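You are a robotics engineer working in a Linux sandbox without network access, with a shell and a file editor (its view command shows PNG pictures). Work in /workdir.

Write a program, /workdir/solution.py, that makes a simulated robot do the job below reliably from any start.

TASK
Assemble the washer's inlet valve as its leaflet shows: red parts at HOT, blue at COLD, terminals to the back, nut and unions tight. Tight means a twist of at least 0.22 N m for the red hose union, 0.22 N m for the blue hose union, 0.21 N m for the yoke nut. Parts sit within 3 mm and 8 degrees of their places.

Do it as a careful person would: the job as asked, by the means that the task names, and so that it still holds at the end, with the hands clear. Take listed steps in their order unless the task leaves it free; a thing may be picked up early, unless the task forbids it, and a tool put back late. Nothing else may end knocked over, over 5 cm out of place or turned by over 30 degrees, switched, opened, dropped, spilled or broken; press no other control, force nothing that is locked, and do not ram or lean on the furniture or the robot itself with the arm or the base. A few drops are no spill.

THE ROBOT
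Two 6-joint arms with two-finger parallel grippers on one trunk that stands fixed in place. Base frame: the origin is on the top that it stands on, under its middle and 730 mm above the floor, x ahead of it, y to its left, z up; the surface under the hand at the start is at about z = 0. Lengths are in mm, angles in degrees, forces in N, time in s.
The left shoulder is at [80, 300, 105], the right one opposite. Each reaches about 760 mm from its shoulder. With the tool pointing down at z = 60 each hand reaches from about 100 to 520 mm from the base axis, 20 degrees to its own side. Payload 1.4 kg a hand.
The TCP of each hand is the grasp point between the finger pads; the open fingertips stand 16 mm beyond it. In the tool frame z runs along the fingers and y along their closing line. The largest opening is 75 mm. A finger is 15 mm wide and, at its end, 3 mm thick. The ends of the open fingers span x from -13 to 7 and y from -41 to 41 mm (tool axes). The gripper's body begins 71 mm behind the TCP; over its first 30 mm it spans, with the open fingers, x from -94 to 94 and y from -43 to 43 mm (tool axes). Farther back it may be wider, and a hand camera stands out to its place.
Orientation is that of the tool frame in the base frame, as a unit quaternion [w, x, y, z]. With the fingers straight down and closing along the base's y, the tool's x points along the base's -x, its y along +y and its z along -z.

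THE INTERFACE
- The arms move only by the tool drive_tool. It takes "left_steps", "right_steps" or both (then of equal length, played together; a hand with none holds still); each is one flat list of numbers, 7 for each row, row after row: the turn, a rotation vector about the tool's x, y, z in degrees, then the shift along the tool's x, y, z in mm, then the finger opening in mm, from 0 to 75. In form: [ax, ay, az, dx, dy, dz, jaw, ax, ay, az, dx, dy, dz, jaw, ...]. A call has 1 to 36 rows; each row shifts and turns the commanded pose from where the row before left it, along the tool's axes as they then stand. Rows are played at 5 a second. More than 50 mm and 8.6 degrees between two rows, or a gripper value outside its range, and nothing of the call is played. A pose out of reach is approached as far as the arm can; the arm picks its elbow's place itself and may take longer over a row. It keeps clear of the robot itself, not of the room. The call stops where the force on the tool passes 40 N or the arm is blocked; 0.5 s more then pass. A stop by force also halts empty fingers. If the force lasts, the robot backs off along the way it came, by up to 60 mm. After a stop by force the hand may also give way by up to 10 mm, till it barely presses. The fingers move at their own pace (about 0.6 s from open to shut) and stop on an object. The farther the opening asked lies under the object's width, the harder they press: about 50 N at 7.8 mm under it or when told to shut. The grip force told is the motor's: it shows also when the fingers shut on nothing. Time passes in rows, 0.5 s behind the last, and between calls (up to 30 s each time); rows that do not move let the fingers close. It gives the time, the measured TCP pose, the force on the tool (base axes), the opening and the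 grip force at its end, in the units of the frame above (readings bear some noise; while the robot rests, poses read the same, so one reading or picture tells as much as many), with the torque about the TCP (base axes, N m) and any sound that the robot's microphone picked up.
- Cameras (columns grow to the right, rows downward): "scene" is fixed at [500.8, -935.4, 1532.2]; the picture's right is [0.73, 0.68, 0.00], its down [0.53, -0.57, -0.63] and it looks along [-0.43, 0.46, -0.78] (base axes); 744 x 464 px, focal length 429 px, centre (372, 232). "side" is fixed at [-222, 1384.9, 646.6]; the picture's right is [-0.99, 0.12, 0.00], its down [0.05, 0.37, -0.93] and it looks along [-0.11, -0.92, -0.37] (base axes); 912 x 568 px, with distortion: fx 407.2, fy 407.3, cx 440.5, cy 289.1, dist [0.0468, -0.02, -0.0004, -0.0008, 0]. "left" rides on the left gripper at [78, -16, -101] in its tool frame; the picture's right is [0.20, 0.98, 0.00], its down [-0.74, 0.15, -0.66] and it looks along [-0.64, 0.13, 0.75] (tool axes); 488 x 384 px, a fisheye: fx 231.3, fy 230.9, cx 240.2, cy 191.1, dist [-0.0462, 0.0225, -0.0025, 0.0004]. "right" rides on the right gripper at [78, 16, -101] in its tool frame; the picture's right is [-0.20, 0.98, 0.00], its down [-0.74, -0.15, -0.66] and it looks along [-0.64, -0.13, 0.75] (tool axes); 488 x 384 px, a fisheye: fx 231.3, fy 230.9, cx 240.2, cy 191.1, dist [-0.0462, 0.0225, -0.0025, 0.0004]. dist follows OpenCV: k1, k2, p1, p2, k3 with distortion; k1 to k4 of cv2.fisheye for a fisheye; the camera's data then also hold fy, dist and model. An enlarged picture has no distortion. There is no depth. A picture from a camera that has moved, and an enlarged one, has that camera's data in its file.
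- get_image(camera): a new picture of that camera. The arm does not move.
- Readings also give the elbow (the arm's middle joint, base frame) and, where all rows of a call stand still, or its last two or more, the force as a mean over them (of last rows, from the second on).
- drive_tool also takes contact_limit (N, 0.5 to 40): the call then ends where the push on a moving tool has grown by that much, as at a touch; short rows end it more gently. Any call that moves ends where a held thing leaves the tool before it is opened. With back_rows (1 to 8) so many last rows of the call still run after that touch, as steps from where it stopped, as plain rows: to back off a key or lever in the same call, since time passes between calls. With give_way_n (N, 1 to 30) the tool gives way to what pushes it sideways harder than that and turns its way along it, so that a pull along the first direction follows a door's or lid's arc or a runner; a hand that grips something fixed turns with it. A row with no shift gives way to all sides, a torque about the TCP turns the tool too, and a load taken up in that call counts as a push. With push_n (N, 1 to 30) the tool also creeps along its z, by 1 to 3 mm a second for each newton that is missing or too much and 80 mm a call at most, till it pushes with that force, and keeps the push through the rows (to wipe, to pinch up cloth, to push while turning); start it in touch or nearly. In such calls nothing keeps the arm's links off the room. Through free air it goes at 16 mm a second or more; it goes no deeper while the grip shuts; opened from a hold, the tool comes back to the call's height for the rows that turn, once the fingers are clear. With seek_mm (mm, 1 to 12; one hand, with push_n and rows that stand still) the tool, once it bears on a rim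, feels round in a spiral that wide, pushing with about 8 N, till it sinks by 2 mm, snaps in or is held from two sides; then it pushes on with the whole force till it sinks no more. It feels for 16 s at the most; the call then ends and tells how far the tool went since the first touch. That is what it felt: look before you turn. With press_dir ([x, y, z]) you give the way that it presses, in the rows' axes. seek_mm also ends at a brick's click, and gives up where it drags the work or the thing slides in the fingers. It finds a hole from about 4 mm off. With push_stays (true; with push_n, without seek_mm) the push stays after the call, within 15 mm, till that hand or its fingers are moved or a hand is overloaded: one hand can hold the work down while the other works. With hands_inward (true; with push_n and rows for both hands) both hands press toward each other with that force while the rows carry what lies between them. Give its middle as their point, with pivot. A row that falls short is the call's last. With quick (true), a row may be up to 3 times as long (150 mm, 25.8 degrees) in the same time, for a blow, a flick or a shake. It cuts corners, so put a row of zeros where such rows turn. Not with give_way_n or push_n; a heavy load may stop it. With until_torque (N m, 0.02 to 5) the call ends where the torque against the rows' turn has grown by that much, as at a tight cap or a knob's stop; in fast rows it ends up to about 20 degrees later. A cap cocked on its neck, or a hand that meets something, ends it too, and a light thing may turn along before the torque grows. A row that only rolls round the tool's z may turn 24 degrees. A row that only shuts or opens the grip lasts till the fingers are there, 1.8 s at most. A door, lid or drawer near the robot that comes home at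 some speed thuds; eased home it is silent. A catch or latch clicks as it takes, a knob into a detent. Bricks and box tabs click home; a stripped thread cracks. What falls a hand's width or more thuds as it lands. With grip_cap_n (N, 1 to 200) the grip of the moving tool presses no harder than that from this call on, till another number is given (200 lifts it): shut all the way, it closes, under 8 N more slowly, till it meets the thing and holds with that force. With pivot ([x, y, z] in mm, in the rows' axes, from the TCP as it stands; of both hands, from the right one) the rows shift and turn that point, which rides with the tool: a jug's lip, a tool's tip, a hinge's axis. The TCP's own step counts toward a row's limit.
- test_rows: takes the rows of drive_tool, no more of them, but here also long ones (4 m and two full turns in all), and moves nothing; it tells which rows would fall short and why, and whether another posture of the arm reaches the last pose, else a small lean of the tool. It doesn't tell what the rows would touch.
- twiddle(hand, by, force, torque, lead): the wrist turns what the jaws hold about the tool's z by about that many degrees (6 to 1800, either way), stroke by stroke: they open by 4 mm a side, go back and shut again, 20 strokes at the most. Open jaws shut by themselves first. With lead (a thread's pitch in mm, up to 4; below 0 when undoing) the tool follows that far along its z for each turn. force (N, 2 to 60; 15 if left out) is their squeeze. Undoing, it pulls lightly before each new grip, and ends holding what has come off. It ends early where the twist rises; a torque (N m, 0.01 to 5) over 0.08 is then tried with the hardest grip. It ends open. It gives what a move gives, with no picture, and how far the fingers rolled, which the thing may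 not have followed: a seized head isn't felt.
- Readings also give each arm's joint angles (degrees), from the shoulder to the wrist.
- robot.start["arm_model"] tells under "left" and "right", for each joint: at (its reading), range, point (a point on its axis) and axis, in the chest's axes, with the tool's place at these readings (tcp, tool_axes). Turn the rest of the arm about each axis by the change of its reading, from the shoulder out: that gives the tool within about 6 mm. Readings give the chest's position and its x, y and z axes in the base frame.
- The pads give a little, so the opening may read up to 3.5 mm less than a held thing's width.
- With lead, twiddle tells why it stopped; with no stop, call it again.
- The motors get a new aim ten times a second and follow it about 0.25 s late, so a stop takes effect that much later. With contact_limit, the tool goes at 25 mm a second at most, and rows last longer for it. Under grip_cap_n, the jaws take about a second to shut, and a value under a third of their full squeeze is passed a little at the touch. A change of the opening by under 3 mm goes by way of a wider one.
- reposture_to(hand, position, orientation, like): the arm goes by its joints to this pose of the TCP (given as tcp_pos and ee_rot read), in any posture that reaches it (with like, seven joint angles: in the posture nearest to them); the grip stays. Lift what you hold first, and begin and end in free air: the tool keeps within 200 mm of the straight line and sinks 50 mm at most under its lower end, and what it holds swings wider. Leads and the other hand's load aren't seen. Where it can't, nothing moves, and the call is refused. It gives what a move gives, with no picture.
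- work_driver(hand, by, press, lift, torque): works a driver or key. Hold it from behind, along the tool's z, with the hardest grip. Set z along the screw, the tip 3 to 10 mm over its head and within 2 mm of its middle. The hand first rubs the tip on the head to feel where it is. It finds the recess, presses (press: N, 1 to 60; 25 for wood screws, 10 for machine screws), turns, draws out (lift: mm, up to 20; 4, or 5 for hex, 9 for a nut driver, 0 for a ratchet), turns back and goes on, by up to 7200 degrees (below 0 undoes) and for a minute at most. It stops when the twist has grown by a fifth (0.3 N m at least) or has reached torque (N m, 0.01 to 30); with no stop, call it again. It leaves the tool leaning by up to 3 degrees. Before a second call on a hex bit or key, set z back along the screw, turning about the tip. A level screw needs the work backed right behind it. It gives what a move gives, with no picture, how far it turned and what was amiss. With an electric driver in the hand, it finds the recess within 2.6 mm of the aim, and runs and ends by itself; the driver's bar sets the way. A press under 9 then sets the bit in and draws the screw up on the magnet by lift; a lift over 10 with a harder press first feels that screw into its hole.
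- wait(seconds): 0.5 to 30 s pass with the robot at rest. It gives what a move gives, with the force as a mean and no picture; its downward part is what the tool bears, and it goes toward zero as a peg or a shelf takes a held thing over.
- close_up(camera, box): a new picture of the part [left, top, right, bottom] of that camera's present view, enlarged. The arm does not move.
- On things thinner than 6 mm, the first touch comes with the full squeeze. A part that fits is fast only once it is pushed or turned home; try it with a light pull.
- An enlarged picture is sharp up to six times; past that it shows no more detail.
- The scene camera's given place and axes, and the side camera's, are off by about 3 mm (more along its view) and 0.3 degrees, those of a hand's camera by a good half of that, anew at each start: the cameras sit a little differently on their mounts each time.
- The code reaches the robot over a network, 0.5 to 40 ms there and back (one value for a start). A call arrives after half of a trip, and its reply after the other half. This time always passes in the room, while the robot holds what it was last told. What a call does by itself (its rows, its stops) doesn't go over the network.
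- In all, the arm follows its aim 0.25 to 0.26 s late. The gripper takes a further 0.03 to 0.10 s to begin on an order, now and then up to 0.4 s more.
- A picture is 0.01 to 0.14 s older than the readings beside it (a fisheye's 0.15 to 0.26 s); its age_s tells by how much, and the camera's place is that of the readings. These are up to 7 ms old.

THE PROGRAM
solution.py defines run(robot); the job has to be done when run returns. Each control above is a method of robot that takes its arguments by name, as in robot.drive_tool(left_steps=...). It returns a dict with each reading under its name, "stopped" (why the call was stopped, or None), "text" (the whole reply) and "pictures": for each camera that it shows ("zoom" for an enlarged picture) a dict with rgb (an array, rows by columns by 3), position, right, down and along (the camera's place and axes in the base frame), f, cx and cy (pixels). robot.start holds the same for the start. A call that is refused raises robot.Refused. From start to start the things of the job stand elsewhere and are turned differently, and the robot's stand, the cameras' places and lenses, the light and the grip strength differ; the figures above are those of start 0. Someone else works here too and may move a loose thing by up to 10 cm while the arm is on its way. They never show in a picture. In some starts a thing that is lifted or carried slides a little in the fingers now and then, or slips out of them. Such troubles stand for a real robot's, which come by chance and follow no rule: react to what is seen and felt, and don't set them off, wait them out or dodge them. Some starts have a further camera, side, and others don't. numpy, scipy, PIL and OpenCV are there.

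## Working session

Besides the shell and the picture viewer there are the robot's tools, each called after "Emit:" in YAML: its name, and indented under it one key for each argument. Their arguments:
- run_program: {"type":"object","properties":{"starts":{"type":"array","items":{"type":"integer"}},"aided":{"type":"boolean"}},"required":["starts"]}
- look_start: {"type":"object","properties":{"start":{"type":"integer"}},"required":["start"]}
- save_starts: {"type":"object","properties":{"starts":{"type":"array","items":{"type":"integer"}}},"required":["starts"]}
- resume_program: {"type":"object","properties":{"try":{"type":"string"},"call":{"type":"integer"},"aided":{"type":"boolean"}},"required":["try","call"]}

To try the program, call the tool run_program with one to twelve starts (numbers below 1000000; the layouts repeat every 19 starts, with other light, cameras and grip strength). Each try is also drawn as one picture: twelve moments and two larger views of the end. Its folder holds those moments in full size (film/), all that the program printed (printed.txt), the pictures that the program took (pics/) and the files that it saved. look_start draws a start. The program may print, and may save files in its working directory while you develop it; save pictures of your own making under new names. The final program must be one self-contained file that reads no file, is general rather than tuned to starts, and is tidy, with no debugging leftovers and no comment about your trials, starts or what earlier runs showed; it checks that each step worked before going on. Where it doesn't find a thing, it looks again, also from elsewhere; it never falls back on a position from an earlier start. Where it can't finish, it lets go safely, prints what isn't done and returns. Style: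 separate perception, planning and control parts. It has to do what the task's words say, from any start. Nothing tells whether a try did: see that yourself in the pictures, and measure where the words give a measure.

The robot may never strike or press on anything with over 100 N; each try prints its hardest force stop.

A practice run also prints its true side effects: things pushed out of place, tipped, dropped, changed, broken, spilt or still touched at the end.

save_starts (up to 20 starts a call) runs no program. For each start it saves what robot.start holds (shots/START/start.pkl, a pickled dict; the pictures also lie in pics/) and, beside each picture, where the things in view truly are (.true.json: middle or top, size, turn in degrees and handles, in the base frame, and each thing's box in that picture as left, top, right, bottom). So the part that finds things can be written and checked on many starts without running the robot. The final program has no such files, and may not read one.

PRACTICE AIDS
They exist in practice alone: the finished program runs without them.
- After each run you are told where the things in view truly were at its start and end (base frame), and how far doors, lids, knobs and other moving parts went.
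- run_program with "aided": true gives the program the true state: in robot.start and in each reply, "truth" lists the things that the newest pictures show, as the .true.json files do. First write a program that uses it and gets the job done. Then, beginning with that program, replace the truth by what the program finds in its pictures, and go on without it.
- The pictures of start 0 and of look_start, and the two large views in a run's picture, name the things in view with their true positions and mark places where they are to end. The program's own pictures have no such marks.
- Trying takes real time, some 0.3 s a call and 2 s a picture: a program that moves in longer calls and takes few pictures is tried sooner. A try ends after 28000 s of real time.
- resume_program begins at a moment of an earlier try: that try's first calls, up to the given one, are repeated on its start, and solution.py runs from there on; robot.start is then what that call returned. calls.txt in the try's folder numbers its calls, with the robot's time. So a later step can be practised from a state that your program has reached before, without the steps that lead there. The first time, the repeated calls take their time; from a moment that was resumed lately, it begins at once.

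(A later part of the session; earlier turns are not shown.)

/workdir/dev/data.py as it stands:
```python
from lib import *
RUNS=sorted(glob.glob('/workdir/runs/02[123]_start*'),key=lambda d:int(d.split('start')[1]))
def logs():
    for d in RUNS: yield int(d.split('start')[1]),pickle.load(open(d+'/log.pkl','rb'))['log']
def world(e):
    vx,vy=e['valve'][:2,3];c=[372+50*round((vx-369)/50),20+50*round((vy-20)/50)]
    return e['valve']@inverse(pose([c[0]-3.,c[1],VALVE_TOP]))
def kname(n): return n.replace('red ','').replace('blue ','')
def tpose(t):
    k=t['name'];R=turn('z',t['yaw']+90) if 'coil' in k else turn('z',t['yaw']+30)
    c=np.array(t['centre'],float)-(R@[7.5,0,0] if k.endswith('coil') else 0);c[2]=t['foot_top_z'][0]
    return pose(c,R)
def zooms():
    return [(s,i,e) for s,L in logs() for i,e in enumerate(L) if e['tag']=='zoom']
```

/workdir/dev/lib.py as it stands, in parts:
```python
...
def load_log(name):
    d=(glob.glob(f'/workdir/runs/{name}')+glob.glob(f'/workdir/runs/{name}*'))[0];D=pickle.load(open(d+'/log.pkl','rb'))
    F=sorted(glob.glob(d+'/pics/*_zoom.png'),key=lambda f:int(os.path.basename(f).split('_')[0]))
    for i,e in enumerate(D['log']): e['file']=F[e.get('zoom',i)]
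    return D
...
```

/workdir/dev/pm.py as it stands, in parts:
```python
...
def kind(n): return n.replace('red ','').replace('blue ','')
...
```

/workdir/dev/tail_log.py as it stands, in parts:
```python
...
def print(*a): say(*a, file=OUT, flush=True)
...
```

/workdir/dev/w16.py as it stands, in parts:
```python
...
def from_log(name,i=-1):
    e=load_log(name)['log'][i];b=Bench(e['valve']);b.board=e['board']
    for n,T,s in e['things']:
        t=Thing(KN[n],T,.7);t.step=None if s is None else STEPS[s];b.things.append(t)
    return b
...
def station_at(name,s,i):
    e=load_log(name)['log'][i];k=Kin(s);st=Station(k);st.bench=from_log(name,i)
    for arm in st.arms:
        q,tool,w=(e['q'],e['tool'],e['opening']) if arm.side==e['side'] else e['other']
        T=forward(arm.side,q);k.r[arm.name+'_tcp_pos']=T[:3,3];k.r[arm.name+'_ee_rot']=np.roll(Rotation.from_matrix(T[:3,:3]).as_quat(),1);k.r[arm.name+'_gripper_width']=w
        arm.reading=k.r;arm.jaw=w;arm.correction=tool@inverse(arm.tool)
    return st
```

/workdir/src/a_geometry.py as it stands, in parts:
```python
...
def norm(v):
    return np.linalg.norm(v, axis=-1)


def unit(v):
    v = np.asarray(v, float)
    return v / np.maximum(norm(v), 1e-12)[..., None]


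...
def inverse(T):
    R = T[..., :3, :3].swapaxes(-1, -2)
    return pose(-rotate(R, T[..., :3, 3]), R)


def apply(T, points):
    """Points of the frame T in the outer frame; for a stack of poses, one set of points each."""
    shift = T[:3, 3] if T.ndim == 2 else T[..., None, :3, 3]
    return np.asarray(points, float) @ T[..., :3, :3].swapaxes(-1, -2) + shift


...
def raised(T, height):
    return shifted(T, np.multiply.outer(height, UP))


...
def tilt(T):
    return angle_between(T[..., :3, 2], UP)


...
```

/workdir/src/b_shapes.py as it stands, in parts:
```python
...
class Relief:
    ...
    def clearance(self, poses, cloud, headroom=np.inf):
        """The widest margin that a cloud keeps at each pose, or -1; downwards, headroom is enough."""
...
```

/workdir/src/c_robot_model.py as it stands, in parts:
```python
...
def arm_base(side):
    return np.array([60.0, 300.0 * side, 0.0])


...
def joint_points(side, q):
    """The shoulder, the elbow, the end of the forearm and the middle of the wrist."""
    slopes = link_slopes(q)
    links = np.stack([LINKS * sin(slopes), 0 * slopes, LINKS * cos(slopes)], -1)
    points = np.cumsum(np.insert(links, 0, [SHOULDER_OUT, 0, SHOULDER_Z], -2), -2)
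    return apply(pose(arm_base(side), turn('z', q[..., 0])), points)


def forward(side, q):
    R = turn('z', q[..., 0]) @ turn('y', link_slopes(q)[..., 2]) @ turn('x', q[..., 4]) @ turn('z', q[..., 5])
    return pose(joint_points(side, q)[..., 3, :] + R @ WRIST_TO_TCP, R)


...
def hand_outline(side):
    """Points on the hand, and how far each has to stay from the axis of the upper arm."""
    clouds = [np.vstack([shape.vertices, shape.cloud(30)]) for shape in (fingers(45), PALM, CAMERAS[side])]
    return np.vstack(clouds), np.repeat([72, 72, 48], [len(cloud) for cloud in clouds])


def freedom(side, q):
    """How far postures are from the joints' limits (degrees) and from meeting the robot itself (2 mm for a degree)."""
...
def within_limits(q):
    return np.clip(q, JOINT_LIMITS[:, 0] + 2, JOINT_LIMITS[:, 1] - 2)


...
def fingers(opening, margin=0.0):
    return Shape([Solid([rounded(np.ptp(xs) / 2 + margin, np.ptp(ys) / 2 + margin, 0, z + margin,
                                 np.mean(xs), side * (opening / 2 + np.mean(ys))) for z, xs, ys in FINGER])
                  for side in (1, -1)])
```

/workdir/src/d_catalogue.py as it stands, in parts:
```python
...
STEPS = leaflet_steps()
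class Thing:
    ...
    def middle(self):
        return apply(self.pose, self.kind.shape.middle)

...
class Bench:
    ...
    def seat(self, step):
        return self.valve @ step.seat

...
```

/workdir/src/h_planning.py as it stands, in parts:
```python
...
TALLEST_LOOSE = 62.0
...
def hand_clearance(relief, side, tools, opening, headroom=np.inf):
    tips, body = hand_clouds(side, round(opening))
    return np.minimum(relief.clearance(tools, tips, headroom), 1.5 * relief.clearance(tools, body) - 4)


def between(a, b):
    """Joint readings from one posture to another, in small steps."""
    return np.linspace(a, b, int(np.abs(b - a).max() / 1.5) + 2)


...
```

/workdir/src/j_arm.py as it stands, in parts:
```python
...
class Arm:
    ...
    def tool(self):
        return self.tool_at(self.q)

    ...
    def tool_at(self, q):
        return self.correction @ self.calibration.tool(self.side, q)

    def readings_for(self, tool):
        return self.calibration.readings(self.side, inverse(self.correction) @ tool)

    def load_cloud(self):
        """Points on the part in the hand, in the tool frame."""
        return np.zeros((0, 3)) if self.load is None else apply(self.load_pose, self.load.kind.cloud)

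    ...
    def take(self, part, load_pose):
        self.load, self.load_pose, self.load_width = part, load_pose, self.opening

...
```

View /tmp/m.png

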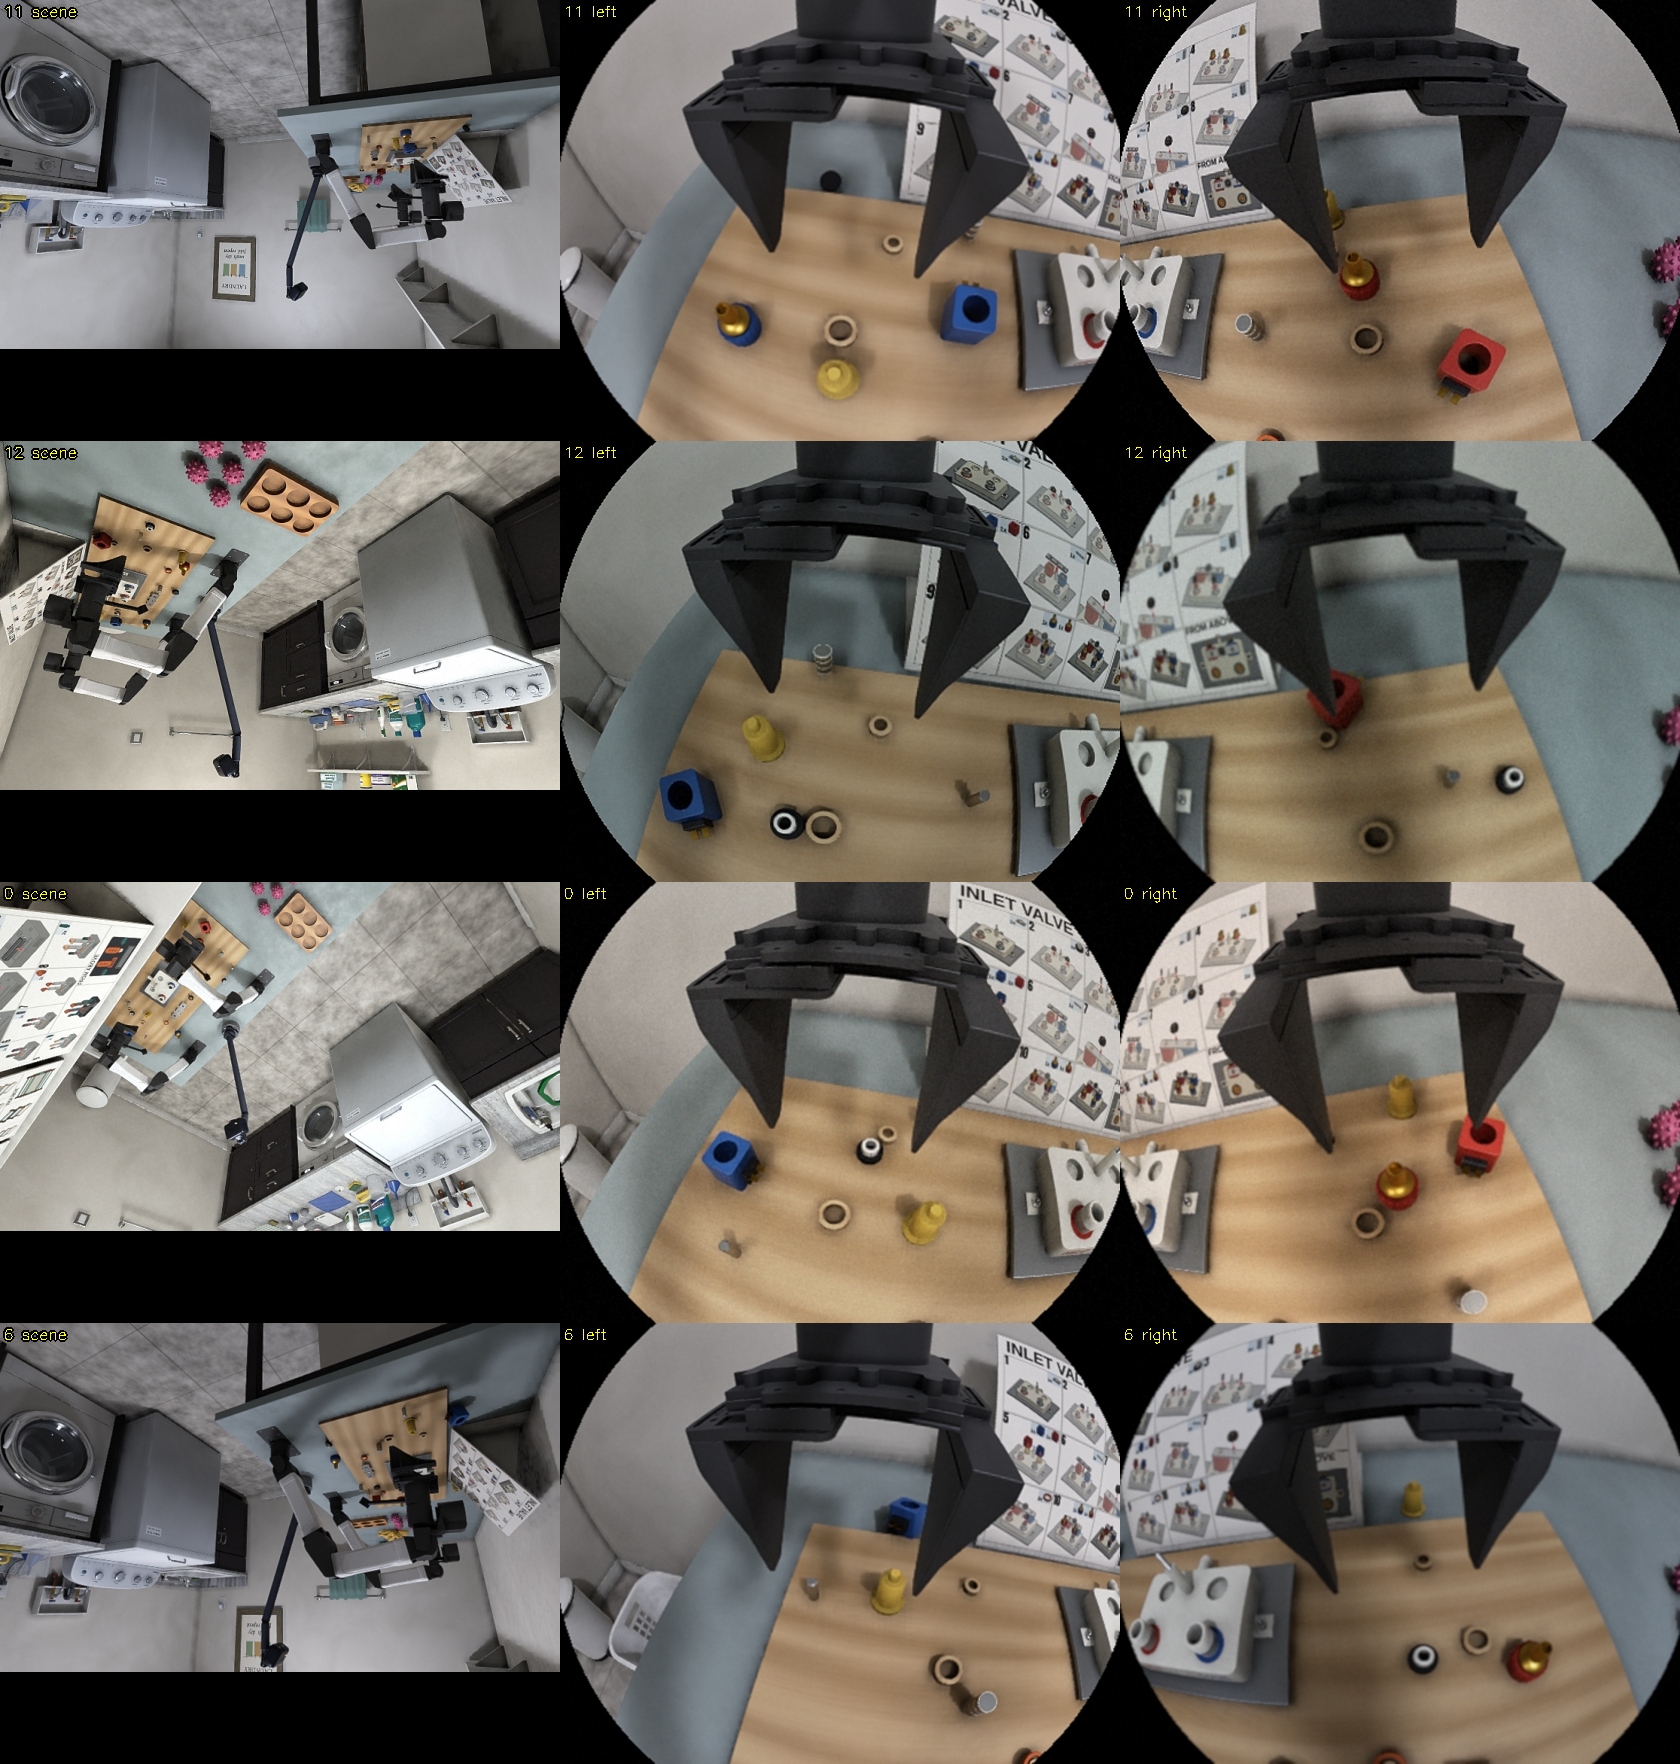

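```bash
cd /workdir && for s in 20 25 27 28 30 32; do echo "-- $s"; grep "^==\|survey done\|^end" runs/036_start$s/out.txt | awk '{mb=$NF; if (mb!=last) {print prev " -> " mb}; last=mb; prev=$0}' | cut -c1-150; done
```

```text
-- 20
 -> 631
-- 25
 -> 1101
-- 27
 -> 1378
-- 28
 -> 2624
-- 30
 -> 288
== plunger at COLD call 245 t 343.4 real 597 cpu 107 pics 110 MB 288 -> 291
== plunger at COLD call 273 t 361.9 real 637 cpu 119 pics 134 MB 291 -> 293
-- 32
 -> 1264
```

```bash
cd /workdir && grep -B22 -A12 "not in the hand" runs/036_start25/out.txt | cut -c1-190; echo ......; grep -B12 -A8 "no clear way" runs/036_start27/out.txt | cut -c1-190
```

```text
    recognise 54 [476. 252.  22.] ('plunger guide', array([459.1, 252.3,  11.6]), 0, 0.76) 0.3s
    recognise 60 [212. 251.  22.] ('diaphragm', array([216.5, 244.4,   8.7]), 47, 0.68) 3.4s
    recognise 61 [357. 172.  22.] ('strainer', array([354.4, 169.4,  14.1]), 0, 0.78) 0.2s
    recognise 62 [444. 319.  22.] ('plunger', array([448.2, 324.5,  11.9]), 0, 0.7) 0.9s
    recognise 63 [295. 123.  22.] ('hose washer', array([292.7, 106.7,  21.7]), 0, 0.78) 1.1s
    recognise 64 [386. 195.  22.] None 1.6s
    recognise 66 [552. 134.  22.] None 0.2s
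    recognise 72 [191. 120.  22.] ('blue hose union', array([196.1, 126.5,   0.4]), 0, 0.54) 0.2s
    recognise 73 [344.  33.  22.] None 0.1s
   survey done; missing [] 16 call 108 t 151.1 real 340 cpu 77 pics 74 MB 1101
== diaphragm at HOT call 108 t 151.1 real 340 cpu 77 pics 74 MB 1101
   plan right staging at [216. 244.   9.] tilt 47 lean 45 stroke 0.0 [ 80.  49.  60.  46.   1. -73.] [ 28.  -2. 130.  43. -36. -73.]
    recognise 74 [211. 245.  14.] ('diaphragm', array([215.8, 244.4,  11.4]), 47, 0.63) 0.2s
   plan right staging at [216. 244.  11.] tilt 47 lean 45 stroke 0.0 [ 80.  49.  60.  46.   1. -73.] [ 28.  -2. 130.  43. -36. -73.]
    fit pick diaphragm [75] 0.36 [ 0.55 -0.5  -0.19  1.51 -0.56 -1.71]
     line pick [ 0.03 -0.6   3.18 -0.59 -0.17  0.41] F [-0.4  0.1  5.6] M [-0.23  0.07 -0.02] w 53.8 ff 0.0
     line pick [ 0.04 -0.93  2.2  -0.47 -0.22 -0.07] F [-3.  -4.3  9.2] M [-0.32  0.14  0.01] w 53.8 ff 0.2
     line pick [-0.07 -1.19  1.69 -0.07 -0.55 -0.13] F [-4.5 -9.4 11. ] M [-0.36  0.1  -0.02] w 53.8 ff 0.3
     line pick [ 0.03 -1.19  1.69 -0.07 -0.55 -0.13] F [-4.7 -8.4 12.7] M [-0.37  0.1  -0.03] w 53.8 ff 0.0
     line pick [ 0.03 -1.19  1.69 -0.07 -0.55 -0.13] F [-4.  -7.6 11.2] M [-0.38  0.08 -0.06] w 54.2 ff 0.0
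     shut F [-0.7  1.9  5.2] M [-0.09 -0.02  0.03] w 24.6 ff 29.7
    fit check_load diaphragm [76] 0.34 [ 0.89 -1.37  0.89 -0.84 -0.75  0.37]
diaphragm at HOT: it is not in the hand as it should be
      [127] stopped: touch
     line set_down [-0.25 -0.37  9.23  0.28  0.26  0.07] F [-2.3 -2.5 -1. ] M [0.02 0.01 0.02] w 24.6 ff 30.0
     press  [ 0.2  -0.12 -0.7 ] F [-0.7 -2.6  3.3] M [ 0.03 -0.08 -0.04] w 24.6 ff 29.5
    recognise 78 [278. 159.  22.] ('diaphragm', array([272.9, 160.2,  13. ]), 0, 0.89) 0.1s
    recognise 79 [303. 122.  22.] None 0.9s
   survey done; missing [] 16 call 135 t 193.1 real 399 cpu 83 pics 80 MB 1101
== diaphragm at HOT call 135 t 193.1 real 399 cpu 83 pics 80 MB 1101
   plan right final at [273. 160.  13.] tilt 0 lean 25 stroke 0.0 [66. 40. 70. 44.  1.  8.] [36. 32. 77. 50. 13. 36.]
    recognise 80 [273. 160.  21.] ('diaphragm', array([272. , 160.2,  14.2]), 0, 0.86) 0.2s
   plan right final at [272. 160.  14.] tilt 0 lean 25 stroke 0.0 [66. 40. 70. 44.  0.  9.] [36. 32. 77. 50. 13. 36.]
    fit pick diaphragm [81] 0.59 [-2.07  0.04  1.43 -0.19  0.2   3.32]
     line pick [ 0.59  0.46  1.94 -0.08 -0.55 -0.55] F [-2.8 -3.4 -1.1] M [ 0.04 -0.02 -0.03] w 44.9 ff 0.1
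......
    anchor right 158 [-0.96  0.65 -0.45  0.08 -0.01  0.09] 
    fit install plunger guide [158, 157] 0.67 [-0.06  0.06  0.25 -0.04 -0.28  1.19]
   seated at [-0.06  0.06  0.25 -0.05 -0.28  1.81]
    TRUE [('plunger guide', [449.0, 60.0, 71.0], -100.0, 0, [48.0, 94.0]), ('plunger guide', [449.0, -20.0, 71.0], -101.0, 0, [48.0, 94.0])]
== coil at HOT call 319 t 421.8 real 781 cpu 174 pics 159 MB 1378
   plan right final at [ 394. -322.   12.] tilt 0 lean 35 stroke 0.0 [ -1.  -4. 132.  19.   6.  12.] [47. 43. 57. 55. 23. 42.]
    recognise 159 [ 402. -324.   29.] ('red coil', array([ 394.2, -323.3,   11.3]), 0, 0.81) 1.0s
   plan right final at [ 394. -323.   11.] tilt 0 lean 35 stroke 0.0 [ -1.  -4. 132.  19.   6.  12.] [47. 43. 57. 55. 23. 42.]
    fit pick red coil [160] 0.66 [ 0.1   0.37  0.51 -0.04 -0.28  0.13]
     line pick [-0.11 -0.32 -0.58  0.07  0.1   0.  ] F [ 0.4 -0.9  1.2] M [-0.01  0.04  0.02] w 66.0 ff 0.1
     shut F [ 1.2  0.1 -0.9] M [ 0.03 -0.03  0.01] w 37.6 ff 26.2
    fit check_load red coil [161] 0.7 [-0.71  0.22  0.44 -0.11  0.59  0.32]
coil at HOT: there is no clear way
      [334] stopped: touch
     line set_down [ 3.88  2.77  5.83  0.74 -0.96 -0.17] F [-1.   0.2 -1.4] M [ 0.07 -0.04  0.02] w 37.6 ff 25.7
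     press  [ 0.19 -0.02 -0.3 ] F [ 1.4  1.2 -0.5] M [ 0.06 -0.03  0.  ] w 37.6 ff 25.6
    recognise 163 [287. -59.  22.] ('red coil', array([273.4, -86.3,  11.4]), 0, 0.81) 0.7s
   survey done; missing [] 17 call 341 t 453.7 real 828 cpu 179 pics 164 MB 1378
== coil at HOT call 341 t 453.7 real 828 cpu 179 pics 164 MB 1378
   plan right final at [273. -86.  11.] tilt 0 lean 35 stroke 0.0 [ 46. -12. 138.  20.  -2.   1.] [47. 43. 57. 55. 23. 42.]
    recognise 164 [279. -81.  28.] ('red coil', array([275.5, -87.5,  11.6]), 1, 0.72) 1.0s
```

```bash
cd /workdir && grep -B6 -A10 "no way to take" runs/036_start28/out.txt | cut -c1-190; echo ......; grep -B7 -A3 "in the way of the fingers" runs/036_start28/out.txt | cut -c1-190; cat dev/feas.py dev/sim.py
```

```text
    anchor left 174 [-0.05 -0.02  0.09 -0.02  0.    0.01] 
    anchor right 175 [-0.45  0.12 -0.83 -0.09  0.13  0.15] 
    fit install blue coil [175, 174] 0.76 [-0.41 -0.34  0.46  0.06 -0.16 -0.92]
   seated at [-0.41 -0.34  0.46  0.05 -0.16 -0.4 ]
    TRUE [('blue coil', [456.0, -20.0, 69.0], -90.0, 0, [52.0, 87.0])]
== yoke call 414 t 611.1 real 1093 cpu 184 pics 176 MB 2624
yoke: there is no way to take it
    recognise 177 [284. 126.  22.] ('coil yoke', array([280.7,  85. ,  19.9]), 0, 0.92) 2.0s
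   survey done; missing [] 16 call 420 t 620.1 real 1105 cpu 188 pics 178 MB 2624
== yoke call 420 t 620.1 real 1105 cpu 188 pics 178 MB 2624
   plan right final at [281.  85.  20.] tilt 0 lean 25 stroke 0.0 [ 59.  28.  91.  36. -15. -28.] [ 36.  44.  50.  67. -23. -50.]
    recognise 178 [281.  85.  24.] ('coil yoke', array([280.9,  86. ,  18.4]), 0, 0.74) 1.6s
   plan right final at [281.  86.  18.] tilt 0 lean 25 stroke 0.0 [ 59.  28.  91.  35. -15. -28.] [ 36.  44.  50.  67. -23. -50.]
    fit pick coil yoke [179] 0.72 [ 0.28 -2.21  1.41 -0.09  0.06 -0.33]
     line pick [-0.95  0.17 -0.83  0.01  0.    0.36] F [0.7 1.1 1. ] M [ 0.01  0.01 -0.01] w 53.6 ff 0.1
     line pick [ 0.61  0.34 -0.8   0.24 -0.17 -0.02] F [1.2 3.4 0.3] M [ 0.01 -0.02  0.03] w 53.6 ff 0.0
     line pick [ 0.5   0.35 -0.7   0.24 -0.01  0.01] F [-0.7 -0.2 -0.7] M [ 0.01 -0.02 -0.03] w 53.6 ff 0.1
......
    recognise 283 [198. 227.  28.] ('blue hose union', array([209.9, 225.4,   8. ]), 23, 0.66) 0.3s
    recognise 284 [217. 193.  22.] None 12.8s
   plan right final at [210. 225.   8.] tilt 23 lean 30 stroke 120 [ 79.  49.  59.  45.  -4. -51.] [ 35.  21.  90.  47. -27. -51.]
      [944] drive_tool right hand out of reach, approached as far as the arm can: row 2 (row 2: the arm would meet the other arm; short by 10.0 mm and 0.0 degrees)
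    fit pick blue hose union [285] 0.67 [ 0.34 -0.49 -0.95 -0.8   0.07  1.23]
      [946] drive_tool right hand out of reach, approached as far as the arm can: row 1 (row 1: the arm would meet the other arm; short by 11.0 mm and 1.0 degrees)
     line pick [-3.74 -3.23 21.42  1.03 -0.48 -1.54] F [-1.2 -0.2  1.6] M [-0.05  0.   -0.04] w 64.0 ff 0.1
hose union at COLD: something is in the way of the fingers
    recognise 287 [199. 234.  22.] ('blue hose union', array([208.4, 228.3,   8.8]), 22, 0.63) 0.8s
   survey done; missing [] 16 call 952 t 1411.1 real 2406 cpu 273 pics 288 MB 2624
== hose union at COLD call 952 t 1411.1 real 2406 cpu 273 pics 288 MB 2624
--
    recognise 288 [200. 228.  30.] ('blue hose union', array([208.5, 226. ,   8. ]), 23, 0.65) 0.2s
    recognise 289 [220. 189.  22.] None 12.3s
   plan right final at [209. 226.   8.] tilt 23 lean 30 stroke 120 [ 79.  50.  57.  47.  -5. -54.] [ 35.  21.  90.  47. -27. -51.]
      [960] drive_tool right hand out of reach, approached as far as the arm can: row 3 (row 3: the arm would meet the other arm; short by 9.0 mm and 0.0 degrees)
    fit pick blue hose union [290] 0.66 [ 1.7  -1.31 -0.83  0.43 -0.07 -1.94]
      [962] drive_tool right hand out of reach, approached as far as the arm can: row 1 (row 1: the arm would meet the other arm; short by 18.0 mm and 2.0 degrees)
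     line pick [-4.46 -1.73 17.36 -0.   -0.03  1.79] F [0.7 0.5 0.1] M [-0.04 -0.03 -0.04] w 64.0 ff 0.0
hose union at COLD: something is in the way of the fingers
    recognise 292 [193. 224.  22.] ('blue hose union', array([208.4, 228.5,   7.8]), 22, 0.55) 0.8s
    recognise 293 [216. 254.  22.] None 0.9s
   survey done; missing [] 16 call 969 t 1449.2 real 2447 cpu 289 pics 294 MB 2624
# offline planning check: every part of some layouts, lying ones in many headings
from lib import *
from sim import Kin
from data import tpose
KN={k.name:k for k in KINDS}
def bench_of(s):
    tr=truth(s);y=[t for t in tr if t['name']=='coil yoke'][0]['centre']
    b=Bench(pose([y[0]+140,y[1]-75.5,48.]));odd=[]
    for t in tr:
        if t['name'] in KN:
            k=KN[t['name']]
            if t['tilt']>5:
                T=grounded(k,pose(R=turn('x',t['tilt'])));T=shifted(T,(np.array(t['centre'])-apply(T,k.shape.middle))*[1,1,0])
            else: T=tpose(t) if k is not YOKE else pose([*t['centre'][:2],20.],turn('z',t['yaw']+90))
            b.things.append(Thing(k,T,.8))
    return b
def chain(st,b,part,step):
    out=[];T0=part.pose
    for _ in range(4):
        P=TransferPlanner(st.arms,b,part,step,0,None);tr=P.best()
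        if tr is None: out.append('NONE');break
        end=tr.goal
        out.append(f"{tr.arm.name[0]}{180-tilt(part.pose@tr.grip):.0f}>{180-tilt(end@tr.grip):.0f}"+('F' if tr.final else f't{tilt(end):.0f}'))
        if tr.final: break
        part.pose=end if tilt(end)>part.kind.tipping+15 else pose([*end[:2,3],12],upright(end)[:3,:3])
    part.pose=T0;return ' '.join(out)
if __name__=='__main__':
  for s in map(int,sys.argv[2:]):
    st=Station(Kin(s));b=st.bench=bench_of(s);t0=time.time()
    for step in STEPS:
        c=b.candidates(step.kind)
        if not c:
            part=Thing(step.kind,b.seat(step),1);b.things.append(part)
        else:
            part=min(c,key=lambda p:-p.middle[1]*step.seat[1,3])
            if tilt(part.pose)>5:
                T0=part.pose;m=part.middle;r=[]
                for a in range(0,360,int(sys.argv[1])):
                    T=pose(m)@spin(a)@pose(-m)@T0;part.pose=T
                    if tilt(T)>80 or apply(T,part.kind.cloud)[:,2].min()>-1 and (apply(T,part.kind.cloud)[:,2]>=b.ground.height(apply(T,part.kind.cloud))-3).all(): r.append(chain(st,b,part,step))
                print(s,step.name,m.round(),round(tilt(T0)),r,flush=True)
            else:
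                r=chain(st,b,part,step)
                if ' ' in r or 'NONE' in r: print(s,step.name,part.middle.round(),r,flush=True)
        part.pose,part.step=b.seat(step),step
# kinematic stand-in for the robot: catches plain errors in planning code
from lib import *
class Kin:
    Refused=RuntimeError
    def __init__(s,n):
        s.start=load_start(n);s.r={k:v for k,v in s.start.items() if k!='pictures'};s.r['stopped']=None;s.n=0;s.t=0
    def drive_tool(s,**k):
        for h in SIDES:
            if h+'_steps' in k:
                T=pose(np.array(s.r[h+'_tcp_pos']),Rotation.from_quat(np.roll(s.r[h+'_ee_rot'],-1)).as_matrix())
                for row in np.reshape(k[h+'_steps'],(-1,7)):
                    assert norm(row[:3])<=8.6 and norm(row[3:6])<=50,row
                    T=T@pose(row[3:6],rotation(row[:3]));s.t+=.2
                s.r=dict(s.r);s.r[h+'_tcp_pos']=T[:3,3];s.r[h+'_ee_rot']=np.roll(Rotation.from_matrix(T[:3,:3]).as_quat(),1);s.r[h+'_gripper_width']=row[6]
        s.t+=.5;return s.r
    def close_up(s,camera,box):
        s.n+=1;L=Lens.of(s.start['pictures'][camera]);b=np.array(box,float);m=(b[:2]+b[2:])/2
        P=L.rays(np.array([[b[0],m[1]],[b[2],m[1]],[m[0],b[1]],[m[0],b[3]]]));xy=P[:,:2]/P[:,2:];f=488/np.ptp(xy,axis=0).max();c=244-f*(xy.max(0)+xy.min(0))/2
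        return dict(pictures=dict(zoom=dict(rgb=np.zeros((488,488,3),np.uint8),f=f,cx=c[0],cy=c[1])))
if __name__=='__main__':
  for x,y in((422,120),(372,-80),(422,20)):
    r=Kin(5);st=Station(r);st.bench=Bench(pose([x-3,y,47]));sc=Scout(st)
    for a in st.arms: st.park(a)
    log=[]
    def lr(self,arm,points,worth,own,f=Scout.look_round):
        n=r.n;f(self,arm,points,worth,own);print(arm.name,arm.q.round(),arm.tool[:3,3].round(),r.n-n,(worth>0).sum());log.append((points,worth))
    sc.look_round=lambda *a:lr(sc,*a)
    t=time.time();P=search_points(st.bench,80);sc.survey(P);print(len(P),r.n,r.t,time.time()-t);P,w=log[-1];print(P[w>0,:2].round().astype(int).tolist())
```

```bash
cd /workdir/dev && export OMP_NUM_THREADS=1 OPENBLAS_NUM_THREADS=1 && grep -h "would meet" ../runs/03[0-6]*/out.txt | cut -c1-200 | sort | uniq -c | sort -rn | head -20; python3 -c "
from w16 import *
L=load_log('036_start28')['log']
for i in (285,290):
    e=L[i];print(e['q'].round(),e['tool'][:3,3].round(),e['other'][0].round(),e['other'][1][:3,3].round())
    out,least=hand_outline(e['side']);P=apply(forward(e['side'],e['q']),out)
    J=joint_points(1,e['other'][0]);print(J.round())
    for a,b in [(J[0]*[1,1,0]*0+arm_base(1),arm_base(1)+[0,0,105]),(J[0],J[1]),(J[1],J[2]),(J[2],J[3]),(J[3],e['other'][1][:3,3])]:
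        u=unit(b-a);N=a+u*np.clip((P-a)@u,0,norm(b-a))[:,None];d=norm(P-N);k=d.argmin();print('  ',d.min().round(),out[k].round(),least[k])
    K=joint_points(-1,e['q']);print(K.round())
b=from_log('036_start28',175)
for t in b.things:
    if not t.step: print(t.kind.name,t.middle.round(),round(tilt(t.pose)))
"; grep "recognise" ../runs/036_start28/out.txt | grep -v None | head -40 | cut -c1-150
```

```text
      1       [983] drive_tool right hand out of reach, approached as far as the arm can: row 1 (row 1: the arm would meet the other arm; short by 7.0 mm and 2.0 degrees)
      1       [982] drive_tool right hand out of reach, approached as far as the arm can: row 1 (row 1: the arm would meet the other arm; short by 8.0 mm and 2.0 degrees)
      1       [981] drive_tool right hand out of reach, approached as far as the arm can: row 1 (row 1: the arm would meet the other arm; short by 8.0 mm and 2.0 degrees)
      1       [980] drive_tool right hand out of reach, approached as far as the arm can: row 1 (row 1: the arm would meet the other arm; short by 8.0 mm and 2.0 degrees)
      1       [979] drive_tool right hand out of reach, approached as far as the arm can: row 1 (row 1: the arm would meet the other arm; short by 8.0 mm and 2.0 degrees)
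      1       [962] drive_tool right hand out of reach, approached as far as the arm can: row 1 (row 1: the arm would meet the other arm; short by 18.0 mm and 2.0 degrees)
      1       [960] drive_tool right hand out of reach, approached as far as the arm can: row 3 (row 3: the arm would meet the other arm; short by 9.0 mm and 0.0 degrees)
      1       [946] drive_tool right hand out of reach, approached as far as the arm can: row 1 (row 1: the arm would meet the other arm; short by 11.0 mm and 1.0 degrees)
      1       [944] drive_tool right hand out of reach, approached as far as the arm can: row 2 (row 2: the arm would meet the other arm; short by 10.0 mm and 0.0 degrees)
[ 79.  47.  58.  48.  -3. -51.] [202. 218.  48.] [ 25. -20. 105.  70.   0.  -0.] [275. 390. 204.]
[[ 78. 309. 105.]
 [ -4. 270. 353.]
 [212. 372. 435.]
 [240. 385. 368.]]
   67.0 [-94.  46. -68.] 72
   63.0 [-94.  13. -75.] 72
   150.0 [ -94.  -46. -200.] 72
   196.0 [ -94.  -46. -200.] 72
   147.0 [-76. -58. -72.] 72
[[  64. -280.  105.]
 [  99.  -91.  285.]
 [ 145.  157.  281.]
 [ 152.  191.  215.]]
[ 79.  48.  56.  49.  -5. -53.] [201. 219.  44.] [ 25. -20. 105.  70.  -1.   1.] [278. 392. 203.]
[[ 78. 308. 105.]
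 [ -5. 270. 353.]
 [212. 370. 433.]
 [240. 383. 366.]]
   67.0 [-94.  46. -68.] 72
   62.0 [-94.  13. -75.] 72
   150.0 [ -94.  -46. -200.] 72
   194.0 [ -94.  -46. -200.] 72
   152.0 [-76. -58. -72.] 72
[[  64. -280.  105.]
 [ 100.  -87.  282.]
 [ 147.  160.  278.]
 [ 153.  193.  212.]]
blue hose union [198. 227.  28.] 23
coil yoke [277.  79.  17.] 1
strainer [402. 150.  27.] 1
hose washer [293. 200.  23.] 0
strainer [ 414. -323.   27.] 0
blue coil [453. -37.  69.] 0
yoke nut [ 192. -113.    8.] 0
hose washer [ 281. -180.   22.] 0
red hose union [ 340. -351.   34.] 0
    recognise 17 [449. 260.  22.] ('diaphragm', array([444.5, 258.9,  12.9]), 0, 0.93) 0.6s
    recognise 18 [198. 214.  22.] ('blue hose union', array([206.9, 226.5,   7.7]), 23, 0.66) 14.0s
    recognise 19 [293. 146.  22.] ('coil yoke', array([276.6,  79. ,  13.4]), 1, 0.69) 4.2s
    recognise 20 [412. 153.  22.] ('strainer', array([402.4, 149.9,  11.3]), 1, 0.6) 3.0s
    recognise 21 [435. 174.  22.] ('plunger', array([431. , 168.3,  12. ]), 0, 0.74) 1.2s
    recognise 22 [181.  44.  22.] ('red coil', array([198.9,  41.8,   8.3]), 17, 0.83) 14.2s
    recognise 24 [310. 207.  22.] ('hose washer', array([292.8, 200.5,  20.8]), 0, 0.82) 0.8s
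    recognise 29 [577. 274.  22.] ('plunger guide', array([579.4, 280.6,  16. ]), 99, 0.66) 7.8s
    recognise 37 [ 542. -214.   22.] ('plunger guide', array([ 560.8, -248.8,   -0.9]), 0, 0.67) 0.6s
    recognise 38 [ 415. -316.   22.] ('strainer', array([ 414.2, -323.2,   11.1]), 0, 0.5) 5.6s
    recognise 41 [285. 360.  22.] ('blue coil', array([256.5, 361.4,  14.5]), 1, 0.66) 0.8s
    recognise 53 [ 181. -105.   22.] ('yoke nut', array([ 192.4, -113.3,   -0.6]), 0, 0.77) 0.6s
    recognise 54 [ 313. -210.   22.] ('diaphragm', array([ 325.6, -215.9,   11.7]), 0, 0.86) 0.6s
    recognise 55 [ 246. -340.   22.] ('plunger', array([ 236. , -305. ,   12.1]), 0, 0.83) 0.4s
    recognise 56 [ 291. -163.   22.] ('hose washer', array([ 281.2, -179.7,   19.6]), 0, 0.81) 0.5s
    recognise 68 [ 340. -346.   22.] ('red hose union', array([ 339.6, -350.5,   11.5]), 0, 0.69) 0.2s
    recognise 72 [445. 259.  21.] ('diaphragm', array([445.3, 260.1,  13.5]), 1, 0.93) 0.2s
    recognise 81 [ 326. -216.   19.] ('diaphragm', array([ 323.4, -217.5,   13.2]), 0, 0.89) 0.2s
    recognise 90 [431. 168.  26.] ('plunger', array([432.6, 169.7,  11.8]), 0, 0.68) 0.2s
    recognise 92 [433. 170.  26.] ('plunger', array([433. , 170.4,  12.1]), 0, 0.68) 0.1s
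    recognise 103 [ 236. -305.   26.] ('plunger', array([ 233.2, -309.4,   12. ]), 0, 0.61) 0.2s
    recognise 114 [602. 280.  13.] ('plunger guide', array([581.5, 282.2,  18.5]), 97, 0.65) 0.2s
    recognise 115 [604. 281.  15.] ('plunger guide', array([580.6, 281.2,  18.7]), 98, 0.66) 0.2s
    recognise 118 [248. -60.  25.] ('plunger guide', array([262.7, -41.1,  28.5]), 98, 0.6) 0.2s
    recognise 122 [258. -92.  41.] ('plunger guide', array([260. , -93.8,  12.2]), 0, 0.73) 0.2s
    recognise 133 [ 561. -249.   22.] ('plunger guide', array([ 559.5, -248.5,   -0.5]), 0, 0.73) 0.2s
    recognise 134 [ 559. -249.   22.] ('plunger guide', array([ 560.3, -251.3,   -0.7]), 0, 0.76) 0.1s
    recognise 148 [188.  38.  23.] ('red coil', array([198. ,  41.6,   9. ]), 17, 0.67) 0.9s
    recognise 159 [264. 361.  31.] ('blue coil', array([256. , 360.1,  13.9]), 0, 0.84) 1.2s
    recognise 164 [265. -35.  29.] ('blue coil', array([261.3, -41.4,  11.7]), 0, 0.86) 0.9s
    recognise 177 [284. 126.  22.] ('coil yoke', array([280.7,  85. ,  19.9]), 0, 0.92) 2.0s
    recognise 178 [281.  85.  24.] ('coil yoke', array([280.9,  86. ,  18.4]), 0, 0.74) 1.6s
    recognise 187 [ 192. -113.    8.] ('yoke nut', array([ 192.8, -113.2,   -0.6]), 0, 0.69) 0.2s
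    recognise 222 [402. 150.  27.] ('strainer', array([404.8, 151.2,  10.9]), 1, 0.7) 0.1s
    recognise 231 [ 414. -323.   27.] ('strainer', array([ 412.9, -323. ,   10.6]), 0, 0.55) 0.2s
    recognise 240 [293. 200.  23.] ('hose washer', array([293.2, 200.6,  21.3]), 0, 0.88) 0.2s
    recognise 251 [ 281. -180.   22.] ('hose washer', array([ 279.6, -181.3,   20.6]), 0, 0.84) 0.2s
    recognise 252 [ 280. -181.   23.] ('hose washer', array([ 279.5, -181.5,   20.7]), 0, 0.86) 0.2s
    recognise 263 [ 340. -351.   34.] ('red hose union', array([ 338.4, -350.9,   11. ]), 1, 0.69) 0.2s
    recognise 264 [ 339. -351.   33.] ('red hose union', array([ 338.4, -350.9,   11.9]), 0, 0.73) 0.2s
```

```bash
cd /workdir/dev && export OMP_NUM_THREADS=1 OPENBLAS_NUM_THREADS=1 && cat > w20.py <<'E'
from w16 import *
st=station_at('036_start27',8,161);b=st.bench;arm=st.arms[1]
part=[t for t in b.things if t.kind.name=='red coil'][0];print(part.middle,arm.tool[:3,3],arm.q,st.arms[0].q,st.arms[0].tool[:3,3])
arm.take(part,inverse(arm.tool)@part.pose);arm.jaw=0
step=STEPS[6];tool=raised(b.seat(step)@inverse(arm.load_pose),step.entry+10);goal=arm.readings_for(tool);print(goal,freedom(-1,goal))
relief=st.relief(arm)
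ends=np.array([arm.q,goal]);tools,load=arm.tool_at(ends),arm.load_cloud();tips=np.vstack([fingers(0).vertices,load])
for height in (0, *(TALLEST_LOOSE + np.array([8, 25, 45, 70, 100, 140]))):
    lifts = np.maximum(height - apply(tools, tips)[..., 2].min(1), 0)
    above = np.where(lifts[:, None] > 1, within_limits(arm.readings_for(raised(tools, lifts))), ends)
    out=[]
    for a,c in ((ends[0],above[0]),above,(above[1],ends[1])):
        path=arm.tool_at(between(a,c));out.append((relief.clearance(path,load).min(),hand_clearance(relief,-1,path,0).min()))
    print(height,out,above[1].round())
E
python3 w20.py
```

```text
[ 400.76 -323.88   50.69] [ 388.48 -320.72   67.7 ] [ -0.64  -5.92 128.06  24.13   5.77  11.31] [ 4.67 -2.28 95.86 65.13 24.97 16.91] [373.64 259.44 190.72]
[47.24 46.88 36.53 70.34 23.25 41.94] 8.532881929346544
0 [(np.float64(12.0), np.float64(18.0)), (np.float64(-1.0), np.float64(12.0)), (np.float64(8.0), np.float64(18.0))] [47. 47. 37. 70. 23. 42.]
70.0 [(np.float64(12.0), np.float64(18.0)), (np.float64(-1.0), np.float64(12.0)), (np.float64(8.0), np.float64(18.0))] [47. 47. 37. 70. 23. 42.]
87.0 [(np.float64(12.0), np.float64(18.0)), (np.float64(-1.0), np.float64(12.0)), (np.float64(8.0), np.float64(18.0))] [47. 47. 37. 70. 23. 42.]
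107.0 [(np.float64(12.0), np.float64(18.0)), (np.float64(2.0), np.float64(18.0)), (np.float64(8.0), np.float64(18.0))] [47. 48. 35. 72. 23. 42.]
132.0 [(np.float64(12.0), np.float64(18.0)), (np.float64(-1.0), np.float64(0.0)), (np.float64(-1.0), np.float64(5.0))] [47. 55. 30. 85. 23. 42.]
162.0 [(np.float64(12.0), np.float64(18.0)), (np.float64(-1.0), np.float64(8.0)), (np.float64(-1.0), np.float64(8.0))] [47. 53. 30. 86. 23. 42.]
202.0 [(np.float64(12.0), np.float64(18.0)), (np.float64(0.0), np.float64(12.0)), (np.float64(-1.0), np.float64(12.0))] [47. 49. 30. 86. 23. 42.]
```

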